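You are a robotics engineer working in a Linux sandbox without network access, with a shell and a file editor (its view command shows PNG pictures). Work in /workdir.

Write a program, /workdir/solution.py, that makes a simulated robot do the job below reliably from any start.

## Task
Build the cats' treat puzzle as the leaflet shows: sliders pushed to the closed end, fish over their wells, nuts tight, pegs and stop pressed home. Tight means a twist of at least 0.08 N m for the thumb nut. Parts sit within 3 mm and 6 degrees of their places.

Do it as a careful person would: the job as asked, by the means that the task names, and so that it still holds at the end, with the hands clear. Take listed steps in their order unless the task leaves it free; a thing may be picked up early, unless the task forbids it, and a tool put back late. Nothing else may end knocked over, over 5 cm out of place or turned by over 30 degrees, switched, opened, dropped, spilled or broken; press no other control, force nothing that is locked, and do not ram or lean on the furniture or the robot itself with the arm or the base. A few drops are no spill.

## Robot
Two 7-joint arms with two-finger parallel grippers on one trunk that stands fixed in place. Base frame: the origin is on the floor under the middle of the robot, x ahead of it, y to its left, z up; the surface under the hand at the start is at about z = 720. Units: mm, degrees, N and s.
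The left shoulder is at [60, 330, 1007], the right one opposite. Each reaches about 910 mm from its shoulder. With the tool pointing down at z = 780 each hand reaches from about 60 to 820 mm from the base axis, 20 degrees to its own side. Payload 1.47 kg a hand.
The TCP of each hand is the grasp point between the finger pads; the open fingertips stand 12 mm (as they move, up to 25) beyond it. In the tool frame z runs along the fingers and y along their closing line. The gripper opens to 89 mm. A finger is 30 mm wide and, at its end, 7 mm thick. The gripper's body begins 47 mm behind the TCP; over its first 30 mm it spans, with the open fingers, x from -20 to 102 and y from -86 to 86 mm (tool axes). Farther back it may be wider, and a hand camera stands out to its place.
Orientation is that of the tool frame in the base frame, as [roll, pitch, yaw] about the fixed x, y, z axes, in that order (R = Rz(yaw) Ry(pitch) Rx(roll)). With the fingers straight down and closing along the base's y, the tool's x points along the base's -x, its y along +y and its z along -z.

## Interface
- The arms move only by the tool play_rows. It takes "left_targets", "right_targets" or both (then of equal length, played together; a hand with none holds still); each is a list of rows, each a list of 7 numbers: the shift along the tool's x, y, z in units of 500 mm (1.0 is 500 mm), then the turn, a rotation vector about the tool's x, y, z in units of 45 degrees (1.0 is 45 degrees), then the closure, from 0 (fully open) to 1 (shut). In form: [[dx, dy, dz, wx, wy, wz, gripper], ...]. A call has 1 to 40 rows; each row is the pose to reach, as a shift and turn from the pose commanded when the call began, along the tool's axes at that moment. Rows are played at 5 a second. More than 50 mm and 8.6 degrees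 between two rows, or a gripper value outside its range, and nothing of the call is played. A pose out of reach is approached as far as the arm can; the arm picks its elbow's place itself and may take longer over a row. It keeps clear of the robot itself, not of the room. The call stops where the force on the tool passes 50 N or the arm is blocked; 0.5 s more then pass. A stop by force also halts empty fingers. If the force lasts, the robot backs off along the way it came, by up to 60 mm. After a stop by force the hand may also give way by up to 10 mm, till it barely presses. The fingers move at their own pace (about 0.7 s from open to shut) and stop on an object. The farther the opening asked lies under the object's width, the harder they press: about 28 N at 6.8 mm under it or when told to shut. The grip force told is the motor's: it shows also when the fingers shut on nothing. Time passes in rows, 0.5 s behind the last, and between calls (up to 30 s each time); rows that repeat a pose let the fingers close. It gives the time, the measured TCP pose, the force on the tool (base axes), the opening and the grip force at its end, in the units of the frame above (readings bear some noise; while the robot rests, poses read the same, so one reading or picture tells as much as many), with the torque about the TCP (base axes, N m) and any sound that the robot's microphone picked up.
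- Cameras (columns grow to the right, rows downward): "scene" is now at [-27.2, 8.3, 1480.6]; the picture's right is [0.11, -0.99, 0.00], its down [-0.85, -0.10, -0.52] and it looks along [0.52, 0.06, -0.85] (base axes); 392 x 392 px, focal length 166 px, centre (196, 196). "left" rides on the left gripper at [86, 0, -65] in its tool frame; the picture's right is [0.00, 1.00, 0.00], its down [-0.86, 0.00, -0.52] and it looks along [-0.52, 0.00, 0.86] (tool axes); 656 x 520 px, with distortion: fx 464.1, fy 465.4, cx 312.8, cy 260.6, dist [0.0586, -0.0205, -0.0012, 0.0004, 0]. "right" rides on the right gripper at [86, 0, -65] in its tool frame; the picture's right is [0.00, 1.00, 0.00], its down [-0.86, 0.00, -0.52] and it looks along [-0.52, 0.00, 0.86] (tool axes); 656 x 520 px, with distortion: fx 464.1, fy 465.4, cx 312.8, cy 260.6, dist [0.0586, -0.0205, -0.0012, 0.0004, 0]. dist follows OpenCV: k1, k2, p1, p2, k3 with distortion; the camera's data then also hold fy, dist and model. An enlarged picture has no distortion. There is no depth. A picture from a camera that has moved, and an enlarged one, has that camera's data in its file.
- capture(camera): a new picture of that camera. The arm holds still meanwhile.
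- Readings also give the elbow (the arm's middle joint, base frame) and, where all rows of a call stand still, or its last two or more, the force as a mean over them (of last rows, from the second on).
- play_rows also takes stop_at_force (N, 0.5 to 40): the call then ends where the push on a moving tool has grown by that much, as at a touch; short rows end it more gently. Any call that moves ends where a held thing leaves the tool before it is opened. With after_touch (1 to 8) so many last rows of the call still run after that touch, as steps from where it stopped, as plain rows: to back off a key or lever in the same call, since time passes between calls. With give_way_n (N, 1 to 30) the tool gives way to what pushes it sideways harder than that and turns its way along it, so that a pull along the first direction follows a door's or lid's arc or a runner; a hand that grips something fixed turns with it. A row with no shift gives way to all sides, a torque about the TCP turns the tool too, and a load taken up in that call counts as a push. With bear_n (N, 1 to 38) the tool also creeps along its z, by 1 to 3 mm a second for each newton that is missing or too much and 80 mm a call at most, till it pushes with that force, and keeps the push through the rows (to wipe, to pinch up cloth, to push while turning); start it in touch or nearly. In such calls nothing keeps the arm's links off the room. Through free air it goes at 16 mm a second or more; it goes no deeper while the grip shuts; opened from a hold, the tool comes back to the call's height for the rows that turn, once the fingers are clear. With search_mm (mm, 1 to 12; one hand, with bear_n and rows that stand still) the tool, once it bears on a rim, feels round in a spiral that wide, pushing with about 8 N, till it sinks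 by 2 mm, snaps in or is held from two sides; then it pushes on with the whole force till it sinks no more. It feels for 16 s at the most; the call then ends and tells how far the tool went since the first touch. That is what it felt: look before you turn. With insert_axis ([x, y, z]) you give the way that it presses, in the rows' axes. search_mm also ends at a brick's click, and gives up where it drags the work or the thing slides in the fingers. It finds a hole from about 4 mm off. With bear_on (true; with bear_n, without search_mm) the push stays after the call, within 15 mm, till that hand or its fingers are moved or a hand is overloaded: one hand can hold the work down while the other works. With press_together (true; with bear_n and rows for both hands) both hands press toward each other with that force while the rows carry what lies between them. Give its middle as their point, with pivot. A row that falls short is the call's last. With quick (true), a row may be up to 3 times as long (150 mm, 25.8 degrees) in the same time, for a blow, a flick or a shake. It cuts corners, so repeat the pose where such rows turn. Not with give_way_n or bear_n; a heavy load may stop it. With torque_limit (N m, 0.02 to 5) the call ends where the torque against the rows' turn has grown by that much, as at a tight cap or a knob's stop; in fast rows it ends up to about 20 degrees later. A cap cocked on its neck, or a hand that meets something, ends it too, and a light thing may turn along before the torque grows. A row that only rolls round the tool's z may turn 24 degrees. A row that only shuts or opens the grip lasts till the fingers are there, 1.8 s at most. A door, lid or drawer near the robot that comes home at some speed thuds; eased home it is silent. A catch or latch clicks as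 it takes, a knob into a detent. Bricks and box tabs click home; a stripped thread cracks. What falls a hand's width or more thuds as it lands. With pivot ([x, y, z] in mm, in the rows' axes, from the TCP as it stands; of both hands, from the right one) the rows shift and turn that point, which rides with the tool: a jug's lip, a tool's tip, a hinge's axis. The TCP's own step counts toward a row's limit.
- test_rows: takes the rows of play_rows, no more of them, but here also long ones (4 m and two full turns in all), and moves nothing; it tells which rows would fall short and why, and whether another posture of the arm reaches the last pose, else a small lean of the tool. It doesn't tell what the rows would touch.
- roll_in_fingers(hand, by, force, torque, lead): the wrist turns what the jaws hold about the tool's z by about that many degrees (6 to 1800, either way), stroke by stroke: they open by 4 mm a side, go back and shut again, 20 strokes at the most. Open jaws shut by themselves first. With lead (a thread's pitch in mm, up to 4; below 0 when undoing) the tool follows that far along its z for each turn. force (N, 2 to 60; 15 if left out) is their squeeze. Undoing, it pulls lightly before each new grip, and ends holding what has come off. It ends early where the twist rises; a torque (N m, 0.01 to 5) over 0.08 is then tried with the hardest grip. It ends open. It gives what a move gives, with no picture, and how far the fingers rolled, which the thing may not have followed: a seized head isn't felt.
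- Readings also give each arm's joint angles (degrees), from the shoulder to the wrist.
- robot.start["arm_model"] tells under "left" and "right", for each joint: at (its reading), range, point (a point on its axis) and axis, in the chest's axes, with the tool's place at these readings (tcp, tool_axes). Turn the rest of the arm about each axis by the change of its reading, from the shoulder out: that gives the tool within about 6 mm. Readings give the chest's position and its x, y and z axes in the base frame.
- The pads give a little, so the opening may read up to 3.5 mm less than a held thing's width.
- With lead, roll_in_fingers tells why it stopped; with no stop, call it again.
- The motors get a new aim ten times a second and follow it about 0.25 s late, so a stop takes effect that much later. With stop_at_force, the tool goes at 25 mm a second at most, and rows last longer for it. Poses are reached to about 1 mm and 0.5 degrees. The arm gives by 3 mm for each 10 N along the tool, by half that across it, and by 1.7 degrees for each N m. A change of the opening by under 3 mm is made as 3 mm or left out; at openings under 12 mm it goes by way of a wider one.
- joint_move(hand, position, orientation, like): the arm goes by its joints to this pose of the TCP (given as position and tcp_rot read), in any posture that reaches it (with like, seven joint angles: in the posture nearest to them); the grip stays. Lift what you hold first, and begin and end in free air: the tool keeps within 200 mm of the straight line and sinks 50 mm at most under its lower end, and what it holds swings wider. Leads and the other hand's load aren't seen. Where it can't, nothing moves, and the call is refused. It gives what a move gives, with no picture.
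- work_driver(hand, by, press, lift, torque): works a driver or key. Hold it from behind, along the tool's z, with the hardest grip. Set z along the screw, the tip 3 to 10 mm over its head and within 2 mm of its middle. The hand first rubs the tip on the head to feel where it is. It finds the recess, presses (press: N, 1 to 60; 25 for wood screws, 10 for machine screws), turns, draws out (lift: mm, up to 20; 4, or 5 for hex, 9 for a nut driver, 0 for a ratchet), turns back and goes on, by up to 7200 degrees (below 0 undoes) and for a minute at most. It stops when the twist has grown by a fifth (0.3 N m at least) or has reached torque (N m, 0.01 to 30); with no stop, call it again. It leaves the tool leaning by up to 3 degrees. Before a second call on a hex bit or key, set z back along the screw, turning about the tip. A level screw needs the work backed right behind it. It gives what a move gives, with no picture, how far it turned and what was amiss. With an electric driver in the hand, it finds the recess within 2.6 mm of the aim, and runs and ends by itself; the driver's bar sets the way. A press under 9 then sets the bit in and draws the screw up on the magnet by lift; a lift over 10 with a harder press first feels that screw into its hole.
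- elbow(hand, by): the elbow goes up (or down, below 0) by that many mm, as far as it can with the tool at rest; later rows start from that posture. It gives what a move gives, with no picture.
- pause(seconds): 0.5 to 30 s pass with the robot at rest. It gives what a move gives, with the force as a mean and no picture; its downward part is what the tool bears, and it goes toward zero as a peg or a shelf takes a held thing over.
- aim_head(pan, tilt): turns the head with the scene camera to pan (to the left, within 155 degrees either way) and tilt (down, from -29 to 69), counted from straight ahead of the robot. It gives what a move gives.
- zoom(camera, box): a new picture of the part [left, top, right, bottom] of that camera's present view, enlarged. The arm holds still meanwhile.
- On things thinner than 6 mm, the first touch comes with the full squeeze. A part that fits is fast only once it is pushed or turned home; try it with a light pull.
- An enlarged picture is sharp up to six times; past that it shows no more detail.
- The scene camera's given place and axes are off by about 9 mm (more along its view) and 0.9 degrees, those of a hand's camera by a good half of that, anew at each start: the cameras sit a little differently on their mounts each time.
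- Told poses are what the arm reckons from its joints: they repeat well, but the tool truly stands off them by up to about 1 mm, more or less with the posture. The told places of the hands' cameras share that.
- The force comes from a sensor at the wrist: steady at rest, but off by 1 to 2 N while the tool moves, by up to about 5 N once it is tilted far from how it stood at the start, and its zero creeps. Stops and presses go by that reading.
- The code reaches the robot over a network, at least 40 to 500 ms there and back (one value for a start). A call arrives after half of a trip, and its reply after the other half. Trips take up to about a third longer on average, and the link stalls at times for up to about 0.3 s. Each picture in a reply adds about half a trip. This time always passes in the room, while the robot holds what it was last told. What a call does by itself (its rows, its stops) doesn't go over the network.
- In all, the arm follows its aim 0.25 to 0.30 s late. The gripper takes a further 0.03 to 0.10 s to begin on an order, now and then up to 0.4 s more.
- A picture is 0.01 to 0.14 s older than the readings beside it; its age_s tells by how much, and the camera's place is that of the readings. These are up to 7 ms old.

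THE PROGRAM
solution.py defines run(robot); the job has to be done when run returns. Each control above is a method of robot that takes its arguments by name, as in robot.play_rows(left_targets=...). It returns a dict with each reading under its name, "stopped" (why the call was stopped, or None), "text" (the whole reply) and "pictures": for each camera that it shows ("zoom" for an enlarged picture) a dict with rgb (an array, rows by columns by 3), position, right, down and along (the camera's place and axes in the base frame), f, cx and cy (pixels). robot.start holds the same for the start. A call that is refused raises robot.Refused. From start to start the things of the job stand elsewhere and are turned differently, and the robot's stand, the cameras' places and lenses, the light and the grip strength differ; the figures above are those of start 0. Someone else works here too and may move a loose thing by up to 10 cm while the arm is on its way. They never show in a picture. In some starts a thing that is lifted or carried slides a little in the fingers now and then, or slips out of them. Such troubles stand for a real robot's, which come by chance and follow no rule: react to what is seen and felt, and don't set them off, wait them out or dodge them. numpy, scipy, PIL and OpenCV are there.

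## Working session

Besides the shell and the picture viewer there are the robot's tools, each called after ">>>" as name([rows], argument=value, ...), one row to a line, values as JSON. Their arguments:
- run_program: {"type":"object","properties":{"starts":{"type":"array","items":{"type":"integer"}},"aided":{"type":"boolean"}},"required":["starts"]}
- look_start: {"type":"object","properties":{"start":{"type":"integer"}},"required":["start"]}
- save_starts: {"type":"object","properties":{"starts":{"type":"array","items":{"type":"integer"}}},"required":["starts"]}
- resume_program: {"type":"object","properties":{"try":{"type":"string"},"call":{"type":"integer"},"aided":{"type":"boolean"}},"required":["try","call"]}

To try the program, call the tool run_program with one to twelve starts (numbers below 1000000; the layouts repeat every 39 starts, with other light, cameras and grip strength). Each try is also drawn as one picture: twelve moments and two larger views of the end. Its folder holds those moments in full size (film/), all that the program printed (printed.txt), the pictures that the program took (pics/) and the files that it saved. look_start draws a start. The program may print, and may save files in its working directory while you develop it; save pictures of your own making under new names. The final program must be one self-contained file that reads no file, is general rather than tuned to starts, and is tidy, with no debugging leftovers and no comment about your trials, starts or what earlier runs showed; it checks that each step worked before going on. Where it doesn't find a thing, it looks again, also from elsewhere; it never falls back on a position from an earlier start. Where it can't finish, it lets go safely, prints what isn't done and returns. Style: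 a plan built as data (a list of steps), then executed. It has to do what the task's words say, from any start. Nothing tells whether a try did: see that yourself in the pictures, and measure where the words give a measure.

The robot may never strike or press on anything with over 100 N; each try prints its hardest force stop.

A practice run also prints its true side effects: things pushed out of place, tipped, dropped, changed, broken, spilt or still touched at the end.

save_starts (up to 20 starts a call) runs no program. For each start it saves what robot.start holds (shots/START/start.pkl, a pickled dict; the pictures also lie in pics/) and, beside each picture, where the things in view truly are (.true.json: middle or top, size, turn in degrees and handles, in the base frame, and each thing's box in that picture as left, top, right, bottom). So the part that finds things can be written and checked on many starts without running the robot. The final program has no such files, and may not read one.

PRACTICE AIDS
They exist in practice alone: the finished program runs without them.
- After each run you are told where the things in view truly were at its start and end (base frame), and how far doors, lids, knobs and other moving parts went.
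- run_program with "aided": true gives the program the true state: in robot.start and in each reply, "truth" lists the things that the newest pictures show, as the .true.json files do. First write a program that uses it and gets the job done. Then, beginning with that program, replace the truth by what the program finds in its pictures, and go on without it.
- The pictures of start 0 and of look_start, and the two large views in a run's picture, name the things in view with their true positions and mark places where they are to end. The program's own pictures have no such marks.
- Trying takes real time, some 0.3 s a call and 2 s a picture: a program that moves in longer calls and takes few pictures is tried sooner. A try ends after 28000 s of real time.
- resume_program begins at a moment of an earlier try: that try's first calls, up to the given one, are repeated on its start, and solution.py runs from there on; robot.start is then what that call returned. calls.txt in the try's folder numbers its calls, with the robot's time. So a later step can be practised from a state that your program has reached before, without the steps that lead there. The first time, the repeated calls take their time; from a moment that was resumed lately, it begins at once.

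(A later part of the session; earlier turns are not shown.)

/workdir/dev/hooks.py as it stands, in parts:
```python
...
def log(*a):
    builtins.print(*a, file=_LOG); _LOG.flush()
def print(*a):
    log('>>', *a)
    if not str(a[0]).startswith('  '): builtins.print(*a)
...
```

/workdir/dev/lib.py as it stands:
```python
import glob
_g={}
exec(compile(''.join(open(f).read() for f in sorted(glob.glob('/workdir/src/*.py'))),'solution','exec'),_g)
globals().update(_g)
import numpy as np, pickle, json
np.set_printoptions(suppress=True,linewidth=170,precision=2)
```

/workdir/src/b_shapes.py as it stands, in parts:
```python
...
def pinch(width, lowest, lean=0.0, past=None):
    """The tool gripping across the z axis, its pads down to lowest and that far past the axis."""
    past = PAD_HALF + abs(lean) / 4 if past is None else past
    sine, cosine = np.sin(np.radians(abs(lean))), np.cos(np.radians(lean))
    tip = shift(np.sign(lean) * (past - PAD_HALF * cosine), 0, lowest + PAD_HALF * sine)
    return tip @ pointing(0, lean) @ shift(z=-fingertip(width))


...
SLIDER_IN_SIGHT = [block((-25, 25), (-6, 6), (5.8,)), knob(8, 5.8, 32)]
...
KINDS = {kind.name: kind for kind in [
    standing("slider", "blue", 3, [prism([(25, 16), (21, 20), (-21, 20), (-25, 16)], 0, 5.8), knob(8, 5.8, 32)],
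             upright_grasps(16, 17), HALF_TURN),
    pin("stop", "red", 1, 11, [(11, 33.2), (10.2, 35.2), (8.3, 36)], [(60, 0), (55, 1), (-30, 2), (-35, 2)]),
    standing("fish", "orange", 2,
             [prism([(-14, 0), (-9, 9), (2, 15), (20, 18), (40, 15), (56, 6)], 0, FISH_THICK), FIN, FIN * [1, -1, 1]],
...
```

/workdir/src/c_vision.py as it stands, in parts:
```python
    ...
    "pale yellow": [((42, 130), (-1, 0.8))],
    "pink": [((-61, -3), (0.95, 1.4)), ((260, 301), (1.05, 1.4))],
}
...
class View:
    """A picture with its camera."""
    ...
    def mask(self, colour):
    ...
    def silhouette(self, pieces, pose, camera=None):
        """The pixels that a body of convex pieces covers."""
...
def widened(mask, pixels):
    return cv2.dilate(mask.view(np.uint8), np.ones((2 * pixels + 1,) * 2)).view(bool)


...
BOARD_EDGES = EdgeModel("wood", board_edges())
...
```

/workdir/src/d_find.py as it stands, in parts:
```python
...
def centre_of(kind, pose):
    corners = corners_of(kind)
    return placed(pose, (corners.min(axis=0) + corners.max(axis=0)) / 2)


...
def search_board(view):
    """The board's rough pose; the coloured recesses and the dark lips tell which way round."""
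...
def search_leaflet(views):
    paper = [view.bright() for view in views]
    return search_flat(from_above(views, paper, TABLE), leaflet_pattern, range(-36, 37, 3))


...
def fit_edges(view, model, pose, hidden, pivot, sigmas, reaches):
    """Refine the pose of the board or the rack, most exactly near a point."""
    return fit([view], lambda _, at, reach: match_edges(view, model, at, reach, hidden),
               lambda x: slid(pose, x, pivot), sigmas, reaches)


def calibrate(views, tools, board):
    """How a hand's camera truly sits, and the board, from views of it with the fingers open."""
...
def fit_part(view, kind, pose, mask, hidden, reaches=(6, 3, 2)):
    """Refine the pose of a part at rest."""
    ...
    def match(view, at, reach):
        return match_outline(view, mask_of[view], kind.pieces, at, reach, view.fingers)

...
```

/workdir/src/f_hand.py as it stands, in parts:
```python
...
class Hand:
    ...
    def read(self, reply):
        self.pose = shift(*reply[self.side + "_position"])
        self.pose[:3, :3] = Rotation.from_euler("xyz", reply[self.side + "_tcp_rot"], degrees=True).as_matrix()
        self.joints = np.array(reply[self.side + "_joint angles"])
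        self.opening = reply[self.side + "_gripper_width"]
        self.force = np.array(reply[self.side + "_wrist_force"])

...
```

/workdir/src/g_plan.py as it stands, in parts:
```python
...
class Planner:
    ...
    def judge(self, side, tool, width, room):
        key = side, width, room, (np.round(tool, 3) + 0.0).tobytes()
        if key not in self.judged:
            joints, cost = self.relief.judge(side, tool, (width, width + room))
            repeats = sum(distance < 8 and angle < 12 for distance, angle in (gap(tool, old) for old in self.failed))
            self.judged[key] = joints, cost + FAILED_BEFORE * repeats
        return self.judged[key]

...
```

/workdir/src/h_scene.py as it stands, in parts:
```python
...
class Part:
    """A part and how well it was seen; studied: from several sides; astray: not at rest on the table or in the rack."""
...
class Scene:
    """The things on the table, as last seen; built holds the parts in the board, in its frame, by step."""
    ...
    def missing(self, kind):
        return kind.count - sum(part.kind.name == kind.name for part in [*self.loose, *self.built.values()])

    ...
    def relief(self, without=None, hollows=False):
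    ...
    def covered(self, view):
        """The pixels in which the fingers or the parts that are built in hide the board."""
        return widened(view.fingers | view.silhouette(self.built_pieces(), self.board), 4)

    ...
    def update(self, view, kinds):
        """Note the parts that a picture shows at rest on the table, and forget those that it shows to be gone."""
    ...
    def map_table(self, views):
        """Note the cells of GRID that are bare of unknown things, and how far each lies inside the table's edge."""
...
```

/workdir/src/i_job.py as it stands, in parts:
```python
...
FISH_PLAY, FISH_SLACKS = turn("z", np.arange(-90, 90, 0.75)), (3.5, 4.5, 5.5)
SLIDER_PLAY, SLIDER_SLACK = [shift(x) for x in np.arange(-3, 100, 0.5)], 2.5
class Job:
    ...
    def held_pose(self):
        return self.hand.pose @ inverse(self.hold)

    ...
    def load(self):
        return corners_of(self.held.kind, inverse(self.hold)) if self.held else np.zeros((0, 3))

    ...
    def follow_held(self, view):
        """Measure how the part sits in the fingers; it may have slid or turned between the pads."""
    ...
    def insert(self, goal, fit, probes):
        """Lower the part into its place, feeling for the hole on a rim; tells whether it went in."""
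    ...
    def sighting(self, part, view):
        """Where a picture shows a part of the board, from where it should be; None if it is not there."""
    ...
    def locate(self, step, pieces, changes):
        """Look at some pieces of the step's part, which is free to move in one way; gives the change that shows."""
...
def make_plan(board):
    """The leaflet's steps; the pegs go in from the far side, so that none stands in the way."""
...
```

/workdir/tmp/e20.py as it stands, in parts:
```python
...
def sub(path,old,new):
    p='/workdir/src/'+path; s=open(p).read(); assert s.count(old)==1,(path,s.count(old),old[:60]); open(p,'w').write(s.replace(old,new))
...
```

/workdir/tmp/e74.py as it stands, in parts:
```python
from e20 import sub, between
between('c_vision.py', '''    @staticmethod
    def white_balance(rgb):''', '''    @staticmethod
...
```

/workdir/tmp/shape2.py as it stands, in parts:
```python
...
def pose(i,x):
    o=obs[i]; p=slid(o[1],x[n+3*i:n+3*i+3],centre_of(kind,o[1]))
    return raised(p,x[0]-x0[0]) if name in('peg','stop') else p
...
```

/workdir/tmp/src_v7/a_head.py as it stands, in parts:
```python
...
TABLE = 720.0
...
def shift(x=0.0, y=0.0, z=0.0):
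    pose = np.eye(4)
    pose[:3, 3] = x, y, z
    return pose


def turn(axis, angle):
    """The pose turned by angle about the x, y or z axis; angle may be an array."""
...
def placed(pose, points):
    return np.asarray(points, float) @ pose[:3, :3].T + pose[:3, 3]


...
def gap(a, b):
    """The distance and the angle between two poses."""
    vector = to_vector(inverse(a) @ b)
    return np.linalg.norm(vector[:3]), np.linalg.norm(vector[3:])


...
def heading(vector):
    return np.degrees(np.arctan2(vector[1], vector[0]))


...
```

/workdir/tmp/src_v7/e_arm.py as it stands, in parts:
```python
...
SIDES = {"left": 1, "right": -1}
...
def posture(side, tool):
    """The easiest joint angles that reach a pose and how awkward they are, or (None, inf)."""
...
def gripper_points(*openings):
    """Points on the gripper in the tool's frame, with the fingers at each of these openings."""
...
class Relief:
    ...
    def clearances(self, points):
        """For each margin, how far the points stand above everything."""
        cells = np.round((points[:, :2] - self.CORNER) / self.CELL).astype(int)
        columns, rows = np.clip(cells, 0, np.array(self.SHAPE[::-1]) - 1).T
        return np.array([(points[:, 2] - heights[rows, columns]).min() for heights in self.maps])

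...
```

```bash
cd /workdir && cat > tmp/t61.py <<'EOF'
"replay looks with simulated cameras"
import sys,glob,re,collections; sys.path.insert(0,'/workdir/dev')
from lib import *
import lib
G=lib._g
CAMS={'asis':None,'bright':(212,196,175),'warm':(180,140,110),'cool':(140,165,200),'dark':(98,98,95)}
def sim(pic,level,cam):
    if CAMS[cam] is None: return pic
    return dict(pic,rgb=np.minimum(pic['rgb']*(np.array(CAMS[cam],'f4')/level),254).round().astype('u1'))
class H: pass
class J(Job):
    def __init__(s): pass
res=collections.defaultdict(list)
for run in sys.argv[2:]:
    start=run.split('start')[1]
    level={}
    for side in SIDES:
        j=json.load(open(f'/workdir/runs/{run}/pics/000_{side}.json')) if False else None
    L=open(f'/workdir/runs/{run}/log.txt').read().split('\n')
    D={int(f[-8:-4]):pickle.load(open(f,'rb')) for f in sorted(glob.glob(f'/workdir/runs/{run}/v*.pkl'))}; N=sorted(D)
    level={D[N[i]]['side']:145/View(D[N[i]]['pic']).gains for i in (2,7)}
    ctx={}; words=name=None
    for l in L:
        if l.startswith('== '): words=l[3:].split(' t=')[0]
        m=re.match(r' choose (.*?) \[(.*?)\]',l)
        if m: name=m.group(1); c=np.array(m.group(2).split(),float)
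        m=re.match(r'   #(\d+) capture',l)
        if m and name: ctx[int(m.group(1))]=(words,name,c)
    plan={s.words:s for s in make_plan(D[N[11]]['board'])}
    base={}
    for cam in ['asis']+sys.argv[1].split(','):
        def view(n):
            d=D[n]; lv=level[d['side']]; return View(sim(d['pic'],lv,cam),d['cor'],(145/(lv if cam=='asis' else np.array(CAMS[cam]))).astype('f4'))
        def note(key,n,pose,q):
            if cam=='asis': base[key,n]=pose
            b=base.get((key,n)); res[cam,key].append((round(float(q),2),99 if pose is None or b is None else round(float(gap(b,pose)[0]),1),99 if pose is None or b is None else round(float(gap(b,pose)[1]),1),run[9:],n))
        views=[view(n) for n in N[:10]]
        for k in (0,5):
            vs=views[k:k+3]; b=search_board(vs[-1]).pose; cor,bd=calibrate(vs,[D[n]['tool'] for n in N[k:k+3]],b); note('cal',k,cor,bd.quality)
            for v in vs: v.pose=v.told@cor
        s=Scene(); s.board=bd.pose; lf=search_leaflet(views); s.leaflet=lf.pose; note('leaflet',0,lf.pose,lf.quality); s.map_table(views)
        for v in views: s.update(v,KINDS.values())
        print(run,cam,{k.name:s.missing(k) for k in KINDS.values() if s.missing(k)},'table',(s.inland>0).sum(),flush=True)
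        for n in N[10:]:
            d=D[n]; who=d['caller'][-2:]
            if n not in ctx: continue
            words,name,c=ctx[n]; j=J(); j.scene=s=Scene(); s.board=d['board']; j.hand=H(); j.hand.pose=d['tool']; j.held=None
            s.built={i:Part(KINDS[k],p) for i,(k,p) in enumerate(d['built'])}; K=KINDS[name]
            if who[1]=='take':
                v=view(n); k,p,q=min([t for t in d['loose'] if t[0]==name],key=lambda t:np.linalg.norm(centre_of(K,t[1])-c))
                a=fit_part(v,K,p,s.mask(v,K),v.fingers,(14,8,4,2)); note('take '+name,n,*a)
            elif who[1]=='hover':
                v=view(n); j.held=Part(KINDS[d['held']],d['lay']); j.hold=d['hold']; j.width=d['width']
                try: j.follow_held(v); ok=1
                except Trouble: ok=0
                note('held '+name,n,j.held_pose(),ok)
                if 'bring' in d['caller']:
                    st=plan[words]; pt=placed(s.board,st.places[0][:3,3]); hid=s.covered(v)|widened(v.silhouette(j.held.kind.pieces,j.held_pose()),8)
                    f=fit_edges(v,BOARD_EDGES,s.board,hid,pt,(3,3,.3),(20,10,5,3,2)); note('board',n,f.pose@st.places[0],f.quality)
            elif who[1]=='inspect' and words in plan:
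                st=plan[words]; st=st if st.kind else st.other; v=view(n)
                part=min([p for p in s.built.values() if p.kind is st.kind],key=lambda p:gap(p.pose,st.places[-1])[0],default=None)
                if part: o=j.sighting(part,v); note('sight '+st.kind.name,n,o,o is not None)
            elif who[0]=='locate':
                st=plan[words].other; v=view(n); j.look_at=lambda *a:v; j.find_board_again=lambda:print('lost',n)
                key=min([k for k,p in s.built.items() if p.kind is st.kind],key=lambda k:gap(s.built[k].pose,st.places[-1])[0]); s.built[st.words]=s.built.pop(key)
                note('locate '+st.kind.name,n,j.locate(st,*((st.kind.pieces,FISH_PLAY) if st.kind.name=='fish' else (SLIDER_IN_SIGHT,SLIDER_PLAY))),1)
for key in sorted({k for _,k in res}):
    print('%-17s'%key,' | '.join('%s q%.2f d%.1f a%.1f'%(cam,min(r[0] for r in res[cam,key]),max(r[1] for r in res[cam,key]),max(r[2] for r in res[cam,key])) for cam in CAMS if (cam,key) in res))
pickle.dump(dict(res),open('/workdir/tmp/res_%s.pkl'%sys.argv[2],'wb'))
EOF
export OPENBLAS_NUM_THREADS=1; (python tmp/t61.py bright,warm,cool,dark 024_start54 017_start48 > tmp/o1.txt 2>&1 &); timeout 570 python tmp/t61.py bright,warm,cool,dark 024_start55 017_start84 > tmp/o2.txt 2>&1; sleep 5; cat tmp/o1.txt tmp/o2.txt
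```

```text
024_start54 asis {'slider': 1} table 49245
024_start54 bright {'slider': 1} table 49197
024_start54 warm {'slider': 1} table 49245
024_start54 cool {'slider': 1} table 49245
024_start54 dark {'slider': 1} table 49245
017_start48 asis {} table 47343
017_start48 bright {} table 47343
017_start48 warm {} table 47343
017_start48 cool {} table 47343
017_start48 dark {} table 47343
board             asis q0.00 d0.0 a0.0 | bright q0.00 d0.5 a0.1 | warm q0.00 d0.1 a0.0 | cool q0.00 d0.0 a0.0 | dark q0.00 d0.0 a0.0
cal               asis q0.97 d0.0 a0.0 | bright q0.96 d0.2 a0.0 | warm q0.97 d0.0 a0.0 | cool q0.97 d0.0 a0.0 | dark q0.97 d0.0 a0.0
held fish         asis q1.00 d0.0 a0.0 | bright q1.00 d0.1 a0.2 | warm q1.00 d0.0 a0.0 | cool q1.00 d0.0 a0.0 | dark q1.00 d0.0 a0.0
held lid          asis q1.00 d0.0 a0.0 | bright q1.00 d0.0 a0.1 | warm q1.00 d0.0 a0.0 | cool q1.00 d0.0 a0.0 | dark q1.00 d0.0 a0.1
held nut          asis q1.00 d0.0 a0.0 | bright q1.00 d0.3 a0.1 | warm q1.00 d0.0 a0.0 | cool q1.00 d0.0 a0.0 | dark q1.00 d0.1 a0.0
held peg          asis q1.00 d0.0 a0.0 | bright q1.00 d0.2 a0.2 | warm q1.00 d0.1 a0.1 | cool q1.00 d0.1 a0.1 | dark q1.00 d0.1 a0.1
held pink cup     asis q1.00 d0.0 a0.0 | bright q1.00 d0.1 a0.0 | warm q1.00 d0.0 a0.1 | cool q1.00 d0.0 a0.1 | dark q1.00 d0.0 a0.0
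held slider       asis q1.00 d0.0 a0.0 | bright q1.00 d0.0 a0.0 | warm q1.00 d0.0 a0.0 | cool q1.00 d0.0 a0.0 | dark q1.00 d0.0 a0.0
held stop         asis q1.00 d0.0 a0.0 | bright q1.00 d0.0 a0.0 | warm q1.00 d0.0 a0.0 | cool q1.00 d0.0 a0.0 | dark q1.00 d0.0 a0.0
held teal cup     asis q1.00 d0.0 a0.0 | bright q1.00 d0.0 a0.0 | warm q1.00 d0.0 a0.0 | cool q1.00 d0.0 a0.0 | dark q1.00 d0.0 a0.0
held yellow cup   asis q1.00 d0.0 a0.0 | bright q1.00 d0.3 a0.7 | warm q1.00 d0.1 a0.2 | cool q1.00 d0.0 a0.1 | dark q1.00 d0.0 a0.0
leaflet           asis q0.59 d0.0 a0.0 | bright q0.59 d0.0 a0.0 | warm q0.59 d0.0 a0.0 | cool q0.58 d0.0 a0.0 | dark q0.59 d0.0 a0.0
locate fish       asis q1.00 d0.0 a0.0 | bright q1.00 d0.0 a0.8 | warm q1.00 d0.0 a0.8 | cool q1.00 d0.0 a0.0 | dark q1.00 d0.0 a0.0
locate slider     asis q1.00 d0.0 a0.0 | bright q1.00 d0.0 a0.0 | warm q1.00 d0.0 a0.0 | cool q1.00 d0.0 a0.0 | dark q1.00 d0.0 a0.0
sight fish        asis q1.00 d0.0 a0.0 | bright q1.00 d0.8 a0.1 | warm q1.00 d0.1 a0.0 | cool q1.00 d0.0 a0.0 | dark q1.00 d0.0 a0.0
sight lid         asis q1.00 d0.0 a0.0 | bright q1.00 d0.5 a0.0 | warm q1.00 d0.1 a0.0 | cool q1.00 d0.0 a0.0 | dark q1.00 d0.0 a0.0
sight nut         asis q1.00 d0.0 a0.0 | bright q1.00 d0.1 a0.0 | warm q1.00 d0.1 a0.0 | cool q1.00 d0.3 a0.0 | dark q1.00 d0.0 a0.0
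sight peg         asis q1.00 d0.0 a0.0 | bright q1.00 d1.3 a0.4 | warm q1.00 d0.2 a0.1 | cool q1.00 d0.2 a0.1 | dark q1.00 d0.2 a0.1
sight pink cup    asis q1.00 d0.0 a0.0 | bright q1.00 d0.4 a0.0 | warm q1.00 d0.0 a0.0 | cool q1.00 d0.0 a0.0 | dark q1.00 d0.0 a0.0
sight slider      asis q1.00 d0.0 a0.0 | bright q1.00 d0.3 a0.0 | warm q1.00 d0.2 a0.0 | cool q1.00 d0.1 a0.0 | dark q1.00 d0.1 a0.0
sight stop        asis q1.00 d0.0 a0.0 | bright q1.00 d0.1 a0.2 | warm q1.00 d0.3 a0.2 | cool q1.00 d0.2 a0.2 | dark q1.00 d0.2 a0.3
sight teal cup    asis q1.00 d0.0 a0.0 | bright q1.00 d0.2 a0.0 | warm q1.00 d0.0 a0.0 | cool q1.00 d0.0 a0.0 | dark q1.00 d0.0 a0.0
sight yellow cup  asis q1.00 d0.0 a0.0 | bright q1.00 d5.5 a0.0 | warm q1.00 d0.0 a0.0 | cool q1.00 d0.1 a0.0 | dark q1.00 d0.1 a0.0
take fish         asis q0.80 d0.0 a0.0 | bright q0.79 d0.1 a0.0 | warm q0.80 d0.0 a0.0 | cool q0.80 d0.0 a0.0 | dark q0.80 d0.0 a0.0
take lid          asis q0.47 d0.0 a0.0 | bright q0.48 d0.0 a0.0 | warm q0.46 d0.1 a0.0 | cool q0.47 d0.0 a0.0 | dark q0.47 d0.1 a0.0
take nut          asis q0.72 d0.0 a0.0 | bright q0.70 d0.1 a0.0 | warm q0.72 d0.0 a0.0 | cool q0.73 d0.1 a0.0 | dark q0.72 d0.0 a0.0
take peg          asis q0.80 d0.0 a0.0 | bright q0.80 d0.0 a0.0 | warm q0.80 d0.0 a0.0 | cool q0.80 d0.0 a0.0 | dark q0.80 d0.0 a0.0
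take pink cup     asis q0.90 d0.0 a0.0 | bright q0.69 d0.2 a0.0 | warm q0.87 d0.1 a0.0 | cool q0.87 d0.0 a0.0 | dark q0.88 d0.0 a0.0
take slider       asis q0.84 d0.0 a0.0 | bright q0.84 d0.0 a0.0 | warm q0.84 d0.0 a0.0 | cool q0.84 d0.0 a0.0 | dark q0.84 d0.0 a0.0
take stop         asis q0.80 d0.0 a0.0 | bright q0.80 d0.0 a0.0 | warm q0.80 d0.0 a0.0 | cool q0.80 d0.0 a0.0 | dark q0.80 d0.0 a0.0
take teal cup     asis q0.95 d0.0 a0.0 | bright q0.95 d0.0 a0.0 | warm q0.95 d0.0 a0.0 | cool q0.95 d0.0 a0.0 | dark q0.95 d0.0 a0.0
take yellow cup   asis q0.93 d0.0 a0.0 | bright q0.92 d0.0 a0.0 | warm q0.92 d0.0 a0.0 | cool q0.93 d0.0 a0.0 | dark q0.93 d0.0 a0.0
024_start55 asis {} table 52166
024_start55 bright {} table 52166
024_start55 warm {} table 52166
024_start55 cool {} table 52166
024_start55 dark {} table 52166
017_start84 asis {} table 55158
017_start84 bright {'pink cup': 1} table 53726
017_start84 warm {} table 55158
017_start84 cool {} table 55158
017_start84 dark {} table 55158
board             asis q0.00 d0.0 a0.0 | bright q0.00 d0.7 a0.2 | warm q0.00 d0.4 a0.1 | cool q0.00 d0.6 a0.0 | dark q0.00 d0.6 a0.0
cal               asis q0.99 d0.0 a0.0 | bright q0.90 d1.7 a0.1 | warm q0.98 d0.1 a0.0 | cool q0.99 d0.0 a0.0 | dark q0.99 d0.0 a0.0
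held fish         asis q1.00 d0.0 a0.0 | bright q1.00 d0.1 a0.2 | warm q1.00 d0.0 a0.0 | cool q1.00 d0.0 a0.0 | dark q1.00 d0.0 a0.0
held lid          asis q1.00 d0.0 a0.0 | bright q1.00 d0.0 a0.0 | warm q1.00 d0.1 a0.0 | cool q1.00 d0.1 a0.0 | dark q1.00 d0.0 a0.0
held nut          asis q1.00 d0.0 a0.0 | bright q1.00 d0.5 a0.1 | warm q1.00 d0.0 a0.0 | cool q1.00 d0.0 a0.0 | dark q1.00 d0.0 a0.0
held peg          asis q1.00 d0.0 a0.0 | bright q1.00 d0.3 a0.3 | warm q1.00 d0.1 a0.1 | cool q1.00 d0.1 a0.1 | dark q1.00 d0.1 a0.0
held pink cup     asis q1.00 d0.0 a0.0 | bright q1.00 d0.0 a0.0 | warm q1.00 d0.0 a0.0 | cool q1.00 d0.0 a0.0 | dark q1.00 d0.0 a0.0
held slider       asis q1.00 d0.0 a0.0 | bright q1.00 d0.1 a0.0 | warm q1.00 d0.0 a0.0 | cool q1.00 d0.0 a0.0 | dark q1.00 d0.0 a0.0
held stop         asis q1.00 d0.0 a0.0 | bright q1.00 d0.0 a0.1 | warm q1.00 d0.0 a0.0 | cool q1.00 d0.0 a0.0 | dark q1.00 d0.0 a0.0
held teal cup     asis q1.00 d0.0 a0.0 | bright q1.00 d0.0 a0.0 | warm q1.00 d0.0 a0.0 | cool q1.00 d0.0 a0.0 | dark q1.00 d0.0 a0.0
held yellow cup   asis q1.00 d0.0 a0.0 | bright q1.00 d0.0 a0.0 | warm q1.00 d0.0 a0.0 | cool q1.00 d0.0 a0.0 | dark q1.00 d0.0 a0.0
leaflet           asis q0.57 d0.0 a0.0 | bright q0.56 d0.0 a3.0 | warm q0.57 d0.0 a0.0 | cool q0.57 d0.0 a3.0 | dark q0.57 d0.0 a0.0
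locate fish       asis q1.00 d0.0 a0.0 | bright q1.00 d0.0 a0.7 | warm q1.00 d0.0 a0.0 | cool q1.00 d0.0 a0.0 | dark q1.00 d0.0 a0.0
locate slider     asis q1.00 d0.0 a0.0 | bright q1.00 d0.0 a0.0 | warm q1.00 d0.0 a0.0 | cool q1.00 d0.0 a0.0 | dark q1.00 d0.0 a0.0
sight fish        asis q1.00 d0.0 a0.0 | bright q1.00 d0.9 a0.0 | warm q1.00 d0.1 a0.0 | cool q1.00 d0.0 a0.0 | dark q1.00 d0.0 a0.0
sight lid         asis q1.00 d0.0 a0.0 | bright q1.00 d0.5 a0.0 | warm q1.00 d0.1 a0.0 | cool q1.00 d0.0 a0.0 | dark q1.00 d0.1 a0.0
sight nut         asis q1.00 d0.0 a0.0 | bright q1.00 d0.4 a0.0 | warm q1.00 d0.3 a0.0 | cool q1.00 d0.5 a0.0 | dark q1.00 d0.0 a0.0
sight peg         asis q1.00 d0.0 a0.0 | bright q1.00 d0.9 a0.4 | warm q1.00 d0.3 a0.2 | cool q1.00 d0.2 a0.1 | dark q1.00 d0.1 a0.1
sight pink cup    asis q1.00 d0.0 a0.0 | bright q1.00 d6.9 a0.0 | warm q1.00 d0.1 a0.0 | cool q1.00 d0.1 a0.0 | dark q1.00 d0.0 a0.0
sight slider      asis q1.00 d0.0 a0.0 | bright q1.00 d0.3 a0.0 | warm q1.00 d0.2 a0.0 | cool q1.00 d0.3 a0.0 | dark q1.00 d0.2 a0.0
sight stop        asis q1.00 d0.0 a0.0 | bright q1.00 d0.1 a0.3 | warm q1.00 d0.4 a0.6 | cool q1.00 d0.1 a0.2 | dark q1.00 d0.3 a0.5
sight teal cup    asis q1.00 d0.0 a0.0 | bright q1.00 d0.1 a0.0 | warm q1.00 d0.0 a0.0 | cool q1.00 d0.0 a0.0 | dark q1.00 d0.0 a0.0
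sight yellow cup  asis q1.00 d0.0 a0.0 | bright q1.00 d0.9 a0.0 | warm q1.00 d0.7 a0.0 | cool q1.00 d0.3 a0.0 | dark q1.00 d0.1 a0.0
take fish         asis q0.80 d0.0 a0.0 | bright q0.79 d0.1 a0.0 | warm q0.80 d0.0 a0.0 | cool q0.80 d0.0 a0.0 | dark q0.80 d0.0 a0.0
take lid          asis q0.74 d0.0 a0.0 | bright q0.74 d0.0 a0.0 | warm q0.73 d0.0 a0.0 | cool q0.73 d0.0 a0.0 | dark q0.74 d0.1 a0.0
take nut          asis q0.89 d0.0 a0.0 | bright q0.77 d0.1 a0.0 | warm q0.89 d0.0 a0.0 | cool q0.90 d0.1 a0.0 | dark q0.88 d0.0 a0.0
take peg          asis q0.00 d0.0 a0.0 | bright q0.00 d0.0 a0.0 | warm q0.00 d0.0 a0.1 | cool q0.00 d0.0 a0.1 | dark q0.00 d0.0 a0.0
take pink cup     asis q0.92 d0.0 a0.0 | bright q0.47 d0.1 a0.0 | warm q0.82 d0.0 a0.0 | cool q0.92 d0.0 a0.0 | dark q0.95 d0.0 a0.0
take slider       asis q0.80 d0.0 a0.0 | bright q0.80 d0.0 a0.0 | warm q0.80 d0.0 a0.1 | cool q0.79 d0.0 a0.0 | dark q0.77 d0.0 a0.1
take stop         asis q0.76 d0.0 a0.0 | bright q0.76 d0.0 a0.0 | warm q0.76 d0.0 a0.0 | cool q0.75 d0.0 a0.0 | dark q0.76 d0.0 a0.0
take teal cup     asis q0.95 d0.0 a0.0 | bright q0.95 d0.0 a0.0 | warm q0.95 d0.0 a0.0 | cool q0.95 d0.0 a0.0 | dark q0.95 d0.0 a0.0
take yellow cup   asis q0.88 d0.0 a0.0 | bright q0.89 d0.0 a0.0 | warm q0.87 d0.0 a0.0 | cool q0.88 d0.0 a0.0 | dark q0.87 d0.0 a0.0
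```

```bash
cd /workdir && cat > tmp/t62.py <<'EOF'
import sys,glob; sys.path.insert(0,'/workdir/dev')
from lib import *
res=pickle.load(open('/workdir/tmp/res_024_start55.pkl','rb'))
print(res['bright','take pink cup'],res['bright','sight pink cup'],res['bright','cal'],sorted(r[0] for r in res['asis','board']))
ims=[]; T=np.array((212,196,175),'f4'); S=Scene()
for run,n in [('017_start84',None),('017_start84',res['bright','take pink cup'][1][4]),('024_start55',res['bright','take pink cup'][0][4])]:
    fs=sorted(glob.glob(f'/workdir/runs/{run}/v*.pkl')); lv=145/View(pickle.load(open(fs[2],'rb'))['pic']).gains
    d=pickle.load(open(fs[4] if n is None else f'/workdir/runs/{run}/v{n:04d}.pkl','rb'))
    v=View(dict(d['pic'],rgb=np.minimum(d['pic']['rgb']*T/lv,254).round().astype('u1')),d['cor'],145/T)
    im=v.rgb.clip(0,255).astype('u1'); m=im.copy(); m[v.mask('pink')]=(0,255,0); ims.append(cv2.resize(np.vstack([im,m]),None,fx=.65,fy=.65))
    v0=View(d['pic'],d['cor'],145/lv); miss=v0.mask('pink')&~v.mask('pink')
    print(miss.sum(),v.burnt[miss].mean(),np.percentile(v.hue[miss],[5,25,50,75,95]),np.percentile(v.saturation[miss],[5,50,95]),np.percentile((v.rgb[...,2]/v.rgb[...,1])[miss],[5,50,95]))
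cv2.imwrite('/workdir/tmp/s1.png',np.hstack(ims)[...,::-1])
EOF
OPENBLAS_NUM_THREADS=1 python tmp/t62.py
```

```text
[(0.8, 0.1, 0.0, '55', 643), (0.47, 0.1, 0.0, '84', 549)] [(1.0, 6.9, 0.0, '55', 660), (1.0, 0.5, 0.0, '84', 564)] [(0.9, 1.7, 0.1, '55', 0), (0.93, 1.3, 0.1, '55', 5), (0.94, 1.3, 0.1, '84', 0), (0.97, 0.1, 0.0, '84', 5)] [0.0, 0.0, 0.32, 0.33, 0.38, 0.41, 0.43, 0.44, 0.45, 0.47, 0.5, 0.51, 0.54, 0.56, 0.56, 0.56, 0.57, 0.61, 0.61, 0.64, 0.65, 0.66, 0.66, 0.66, 0.67, 0.67, 0.68, 0.7, 0.7, 0.71, 0.71, 0.72, 0.77, 0.77, 0.77, 0.77, 0.77, 0.78, 0.79, 0.8, 0.8, 0.83, 0.84, 0.87, 0.88, 0.9, 0.94]
420 0.7571428571428571 [-40.85 220.26 231.83 249.06 258.01] [0.09 0.11 0.16] [1.07 1.11 1.12]
101 0.0 [-22.88 -20.83 -19.43 -17.64 -14.86] [0.14 0.15 0.17] [1.05 1.06 1.07]
8 0.0 [-17.28 -15.57 -14.18 -12.38 -11.25] [0.17 0.17 0.17] [1.04 1.05 1.06]
```

View /workdir/tmp/s1.png

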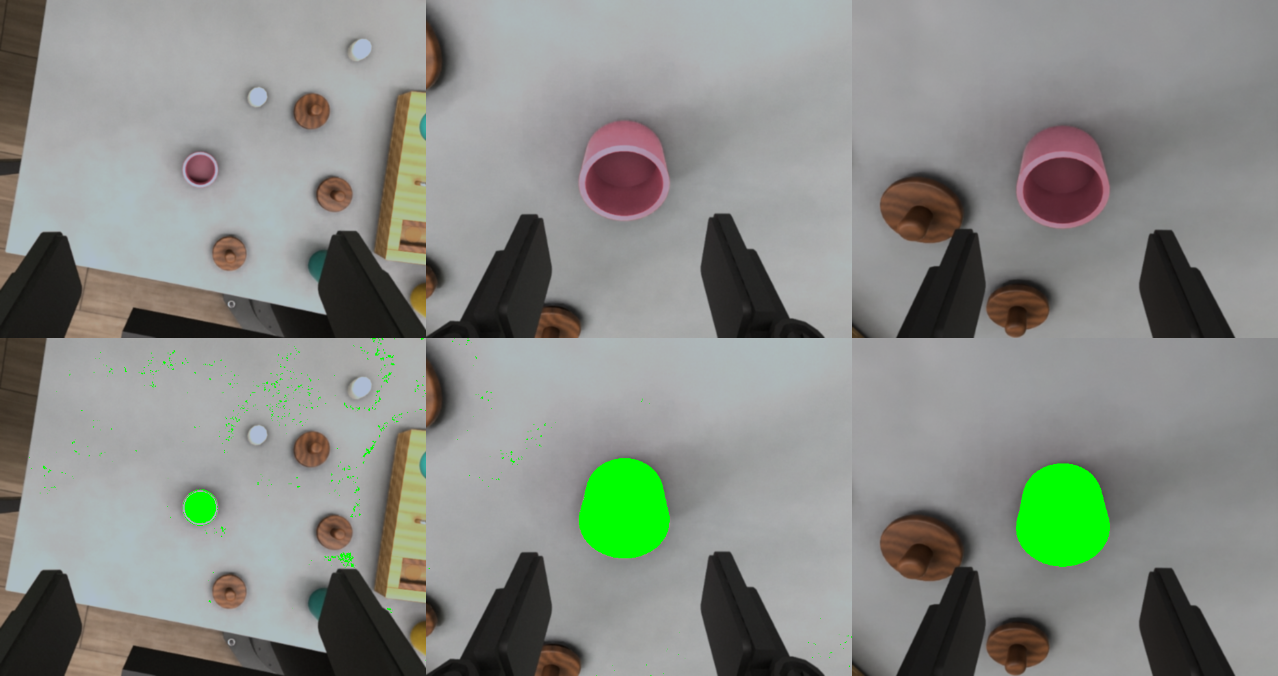

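```bash
cd /workdir/tmp && python - <<'EOF'
from e20 import sub
sub('c_vision.py','"pink": [((-61, -3), (0.95, 1.4)), ((260, 301), (1.05, 1.4))],','"pink": [((-61, -3), (1.03, 1.4)), ((228, 301), (1.06, 1.4))],')
EOF
cd ..; for r in runs/01[67]* runs/024*; do grep -A1 "^  held" $r/log.txt | grep "edges wood" | awk '{print substr($3,2)}' | sort -n | head -3 | tr '\n' ' '; echo -n "| "; done; echo; OPENBLAS_NUM_THREADS=1 python - <<'EOF'
import sys,glob; sys.path.insert(0,'/workdir/dev')
from show import *
run='025_start147'
sc=pickle.load(open(f'/workdir/runs/{run}/scene.pkl','rb'))
for k,p,q,*_ in sc['loose']:
    if k in('peg','stop','rack'): print(k,centre_of(KINDS[k],p),round(heading(p[:,2] if k!='rack' else p[:,0])),round(float(q),2))
print(sc['leaflet'][:3,3],heading(sc['leaflet'][:,0]))
EOF
ls runs/025_start147/v*.pkl | sed -e 's/.*v0*//; s/.pkl//' | tr '\n' ' '
```

```text
0.53 0.56 0.63 | 0.73 0.77 0.83 | 0.25 0.29 0.30 | 0.51 0.52 0.54 | 0.27 0.41 0.50 | 0.44 0.51 0.54 | 0.65 0.67 0.69 | 0.30 0.33 0.55 | 0.33 0.38 0.39 | 
peg [ 718.59 -103.42  727.7 ] 16 0.88
peg [744.03  43.17 727.7 ] -91 0.85
stop [ 721.38 -278.15  731.  ] -176 0.73
peg [ 843.57 -274.39  727.7 ] 157 0.73
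peg [ 740.21 -212.9   727.7 ] 139 0.68
peg [ 703.21 -373.    727.7 ] 26 0.8
peg [ 672.76 -180.81  727.7 ] -116 0.73
rack [ 628.42 -304.61  727.  ] 90 0.79
[802. -16. 720.] -3.0000000000000004
5 8 11 14 18 24 27 30 33 36 
```

```bash
cd /workdir && cat > tmp/t63.py <<'EOF'
import sys,glob; sys.path.insert(0,'/workdir/dev')
from show import *
run=sys.argv[1]
sc=pickle.load(open(f'/workdir/runs/{run}/scene.pkl','rb'))
s=Scene(); s.board,s.leaflet,s.bare,s.inland=sc['board'],sc['leaflet'],sc['bare'],sc['inland']
s.loose=[Part(KINDS[k],p,q,st,a) for k,p,q,st,a in sc['loose'] if k=='rack']
K=KINDS['peg']; pose=max([p for k,p,*_ in sc['loose'] if k=='peg'],key=lambda p:p[0,3]); rel=s.relief(); c=centre_of(K,pose); h=heading(pose[:,2]); print(c,h)
print('rows: lean; cols: heading of the lean side; R reach, G gripper hits, A arm hits, digit cost')
print('    ',' '.join('%3d'%t for t in range(-90,91,10)))
for lean in (0,15,25,35,45,55,65,72):
    row=[]
    for t in range(-90,91,10):
        tool=shift(c[0],c[1],TABLE)@turn('z',t)@pinch(16,1.5,lean)
        j,cost=posture('right',tool); g=rel.clearances(placed(tool,gripper_points(16,30)))[0]>0; tot=rel.judge('right',tool,(16,30))[1]
        row.append('%3s'%(('R' if j is None else '')+('' if g else 'G') or ('A' if not np.isfinite(tot) else '%d'%tot)))
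    print('%4d'%lean,' '.join(row))
EOF
OPENBLAS_NUM_THREADS=1 python tmp/t63.py 025_start147; python dev/show.py tmp/s1.png 2 0.8 025_start147:33 30
```

```text
[ 843.57 -274.39  727.7 ] 157.46624429874302
rows: lean; cols: heading of the lean side; R reach, G gripper hits, A arm hits, digit cost
     -90 -80 -70 -60 -50 -40 -30 -20 -10   0  10  20  30  40  50  60  70  80  90
   0  RG  RG  RG  RG  RG  RG  RG  RG  RG  RG  RG  RG  RG  RG  RG  RG  RG  RG  RG
  15  RG  RG  RG  RG  RG  RG  RG  RG  RG  RG  RG  RG  RG  RG  RG  RG  RG  RG  RG
  25  RG  RG  RG  RG  RG   G   G   G   G   G   G   G   G   G   G  RG  RG  RG  RG
  35  RG  RG  RG  RG   G   G   G   G   G   G   G  11   G   G   G   G  RG  RG  RG
  45  RG  RG  RG  RG   G   G   G   G   G   G   G  11   3   3   1   2   R   R   R
  55  RG  RG  RG  RG   G   G   G   G   G   G   G  11   1   2   2   2   R   R   R
  65  RG  RG  RG  RG   G   G   G   G   G   G   G   A   4   5   4   5   R   R   R
  72  RG  RG  RG  RG   G   G   G  RG   G   G   G   G   G   G   G   G  RG  RG  RG
```

View /workdir/tmp/s1.png

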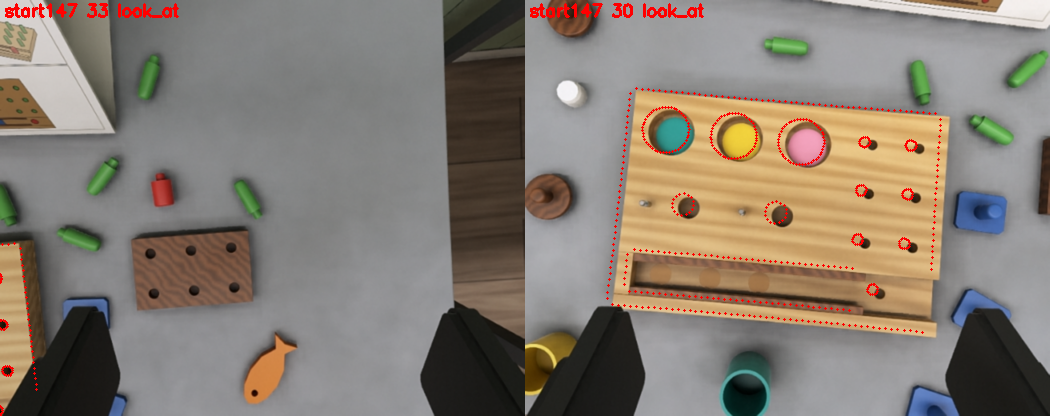

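```bash
cd /workdir && wc -l src/*.py && cat src/g_plan.py
```

```text
   116 src/a_head.py
   151 src/b_shapes.py
   293 src/c_vision.py
   309 src/d_find.py
   137 src/e_arm.py
   229 src/f_hand.py
   124 src/g_plan.py
   146 src/h_scene.py
   662 src/i_job.py
  2167 total
# ---------------------------------------------------------------- choosing grasps

# hold: the tool in the part's frame; goal: the part's pose at the end of the move;
# target: "table", "rack", "board", or "anyhow" for a part that is only to lie more handily.
Move = namedtuple("Move", "cost side grasp hold goal target")
NO_MOVE = Move(np.inf, None, None, None, None, None)
ROOM_TO_TAKE, ROOM_TO_LEAVE = 14.0, 10.0
LEANS = (-55, -45, -25, 0, 25, 45, 55, 65)
EXTRA_MOVE, GOOD_ENOUGH, FAILED_BEFORE = 5.0, 5.0, 8.0


def cheapest(moves):
    return min(moves, key=lambda move: move.cost, default=NO_MOVE)


def level_grasps(kind, pose):
    """Grasps of a part in any pose, with the closing line level and along or across its axis."""
    spins = range(0, 180, 30 if kind.symmetry is ROUND else 90)
    lines = [pose[:3, 2], np.cross(pose[:3, 2], UP), *(pose @ turn("z", spins))[:, :3, 1]]
    corners, grasps = corners_of(kind, pose), []
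    for side in {round(heading(line)) % 180 - 90 for line in lines if abs(line[2]) < 0.2 < np.linalg.norm(line)}:
        across = corners @ turn("z", side)[:3, 1]
        width = np.ptp(across)
        touched = corners[across < across.min() + 1.5], corners[across > across.max() - 1.5]
        middle = np.mean([points.mean(axis=0) for points in touched], axis=0)
        for way, lean, aside, depth in itertools.product(HALF_TURN, LEANS, (0, -11, 11), (4, 9, 18)):
            tool = shift(*middle) @ pointing(side + way, lean) @ shift(aside, 0, depth - fingertip(width))
            cost = abs(lean) / 30 + abs(aside) / 4 + 12 / depth + width / 25
            grasps.append(Grasp(inverse(pose) @ tool, width, ONE_WAY, cost, False))
    return [grasp for grasp in grasps if grasp.width < 70]


class Planner:
    """Finds the hand and the grasp that take a part to its place, if need be in stages."""

    def __init__(self, kind, relief, side, places=(), racks=(), failed=()):
        """side: the hand at work; failed: poses of the tool that have led to trouble."""
        self.kind, self.relief, self.side, self.places, self.failed = kind, relief, side, places, failed
        self.racks = racks if not is_upright(kind.rest) else []
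        self.judged = {}

    def judge(self, side, tool, width, room):
        key = side, width, room, (np.round(tool, 3) + 0.0).tobytes()
        if key not in self.judged:
            joints, cost = self.relief.judge(side, tool, (width, width + room))
            repeats = sum(distance < 8 and angle < 12 for distance, angle in (gap(tool, old) for old in self.failed))
            self.judged[key] = joints, cost + FAILED_BEFORE * repeats
        return self.judged[key]

    def move(self, pose, goals, target):
        """The best single move of a part from a pose to the first goal, and on through the others."""
        best = NO_MOVE
        symmetry = self.kind.symmetry if is_upright(goals[0]) else ONE_WAY
        for grasp in sorted(self.kind.grasps, key=lambda grasp: grasp.cost):
            if target == "board" and not grasp.final:
                continue
            in_line = twisted(self.kind, pose, grasp.askew)
            for side, spin in itertools.product(SIDES, grasp.spins):
                hold = turn("z", spin) @ grasp.pose
                cost = grasp.cost + (side != self.side)
                if cost >= best.cost or (pose @ hold)[2, 2] > -0.3:
                    continue
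                taking, awkward = self.judge(side, in_line @ hold, grasp.width, ROOM_TO_TAKE)
                cost += awkward
                for angle in symmetry if cost < best.cost else ():
                    ends = [self.judge(side, goal @ turn("z", angle) @ hold, grasp.width, ROOM_TO_LEAVE)
                            for goal in goals]
                    total = cost + max(awkward for _, awkward in ends)
                    if total < best.cost:
                        total += abs(ends[0][0] - taking).max() / 120
                        best = cheapest([best, Move(total, side, grasp, hold, goals[0] @ turn("z", angle), target)])
        return best

    def without_table(self, pose):
        """The first move of the best way to the board, straight or by the rack."""
        best = self.move(pose, self.places, "board")
        for hole in self.racks if best.cost > EXTRA_MOVE and not is_upright(pose) else ():
            onward = self.move(hole, self.places, "board").cost + EXTRA_MOVE
            if onward < best.cost:
                first = self.move(pose, [hole], "rack")
                best = cheapest([best, first._replace(cost=first.cost + onward)])
        return best

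    def by_table(self, pose, spots, limit):
        """The first move of the best way by a free spot of the table, if it costs under limit."""
        best = NO_MOVE._replace(cost=limit)
        for spot in spots:
            for yaw in self.kind.yaws[::2]:
                stop = shift(*spot) @ turn("z", yaw) @ self.kind.rest
                first = self.move(pose, [stop], "table")
                if first.cost + EXTRA_MOVE < best.cost:
                    total = first.cost + EXTRA_MOVE + self.without_table(stop).cost
                    best = cheapest([best, first._replace(cost=total)])
            if best.side and best.cost < EXTRA_MOVE + 2 * GOOD_ENOUGH:
                break
        return best if best.side else NO_MOVE

    def anyhow(self, pose, spots):
        """The best move to a free spot for a part that is astray or hemmed in; it is righted as far as can be."""
        kind, best = self.kind, NO_MOVE
        grasps = level_grasps(kind, pose) + [grasp._replace(pose=turn("z", spin) @ grasp.pose)
                                             for grasp in kind.grasps if grasp.final for spin in grasp.spins]
        for side in SIDES:
            ends = []
            for lean in LEANS:
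                tools = [shift(*spot + 20 * UP) @ pointing(towards, lean) @ shift(z=-20)
                         for spot in spots for towards in range(0, 360, 30)]
                costs = [self.judge(side, tool, 45, ROOM_TO_LEAVE)[1] + i / 30 for i, tool in enumerate(tools)]
                ends += [(min(costs), tools[np.argmin(costs)])] if tools else []
            for grasp in sorted(grasps, key=lambda grasp: grasp.cost):
                cost, taking = grasp.cost + (side != self.side), pose @ grasp.pose
                if cost >= best.cost or taking[2, 2] > -0.3:
                    continue
                cost += self.judge(side, taking, grasp.width, ROOM_TO_LEAVE)[1]
                for awkward, tool in ends if cost < best.cost else ():
                    goal = tool @ inverse(grasp.pose)
                    lowest = corners_of(kind, goal)[:, 2].min()
                    fall = max(0, lowest + 1 - placed(tool, gripper_points(grasp.width))[:, 2].min())
                    total = cost + awkward + abs(tilt(goal) - tilt(kind.rest)) / 5 + fall / 2
                    goal = raised(goal, TABLE + fall - lowest)
                    best = cheapest([best, Move(total, side, grasp, grasp.pose, goal, "anyhow")])
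        return best
```

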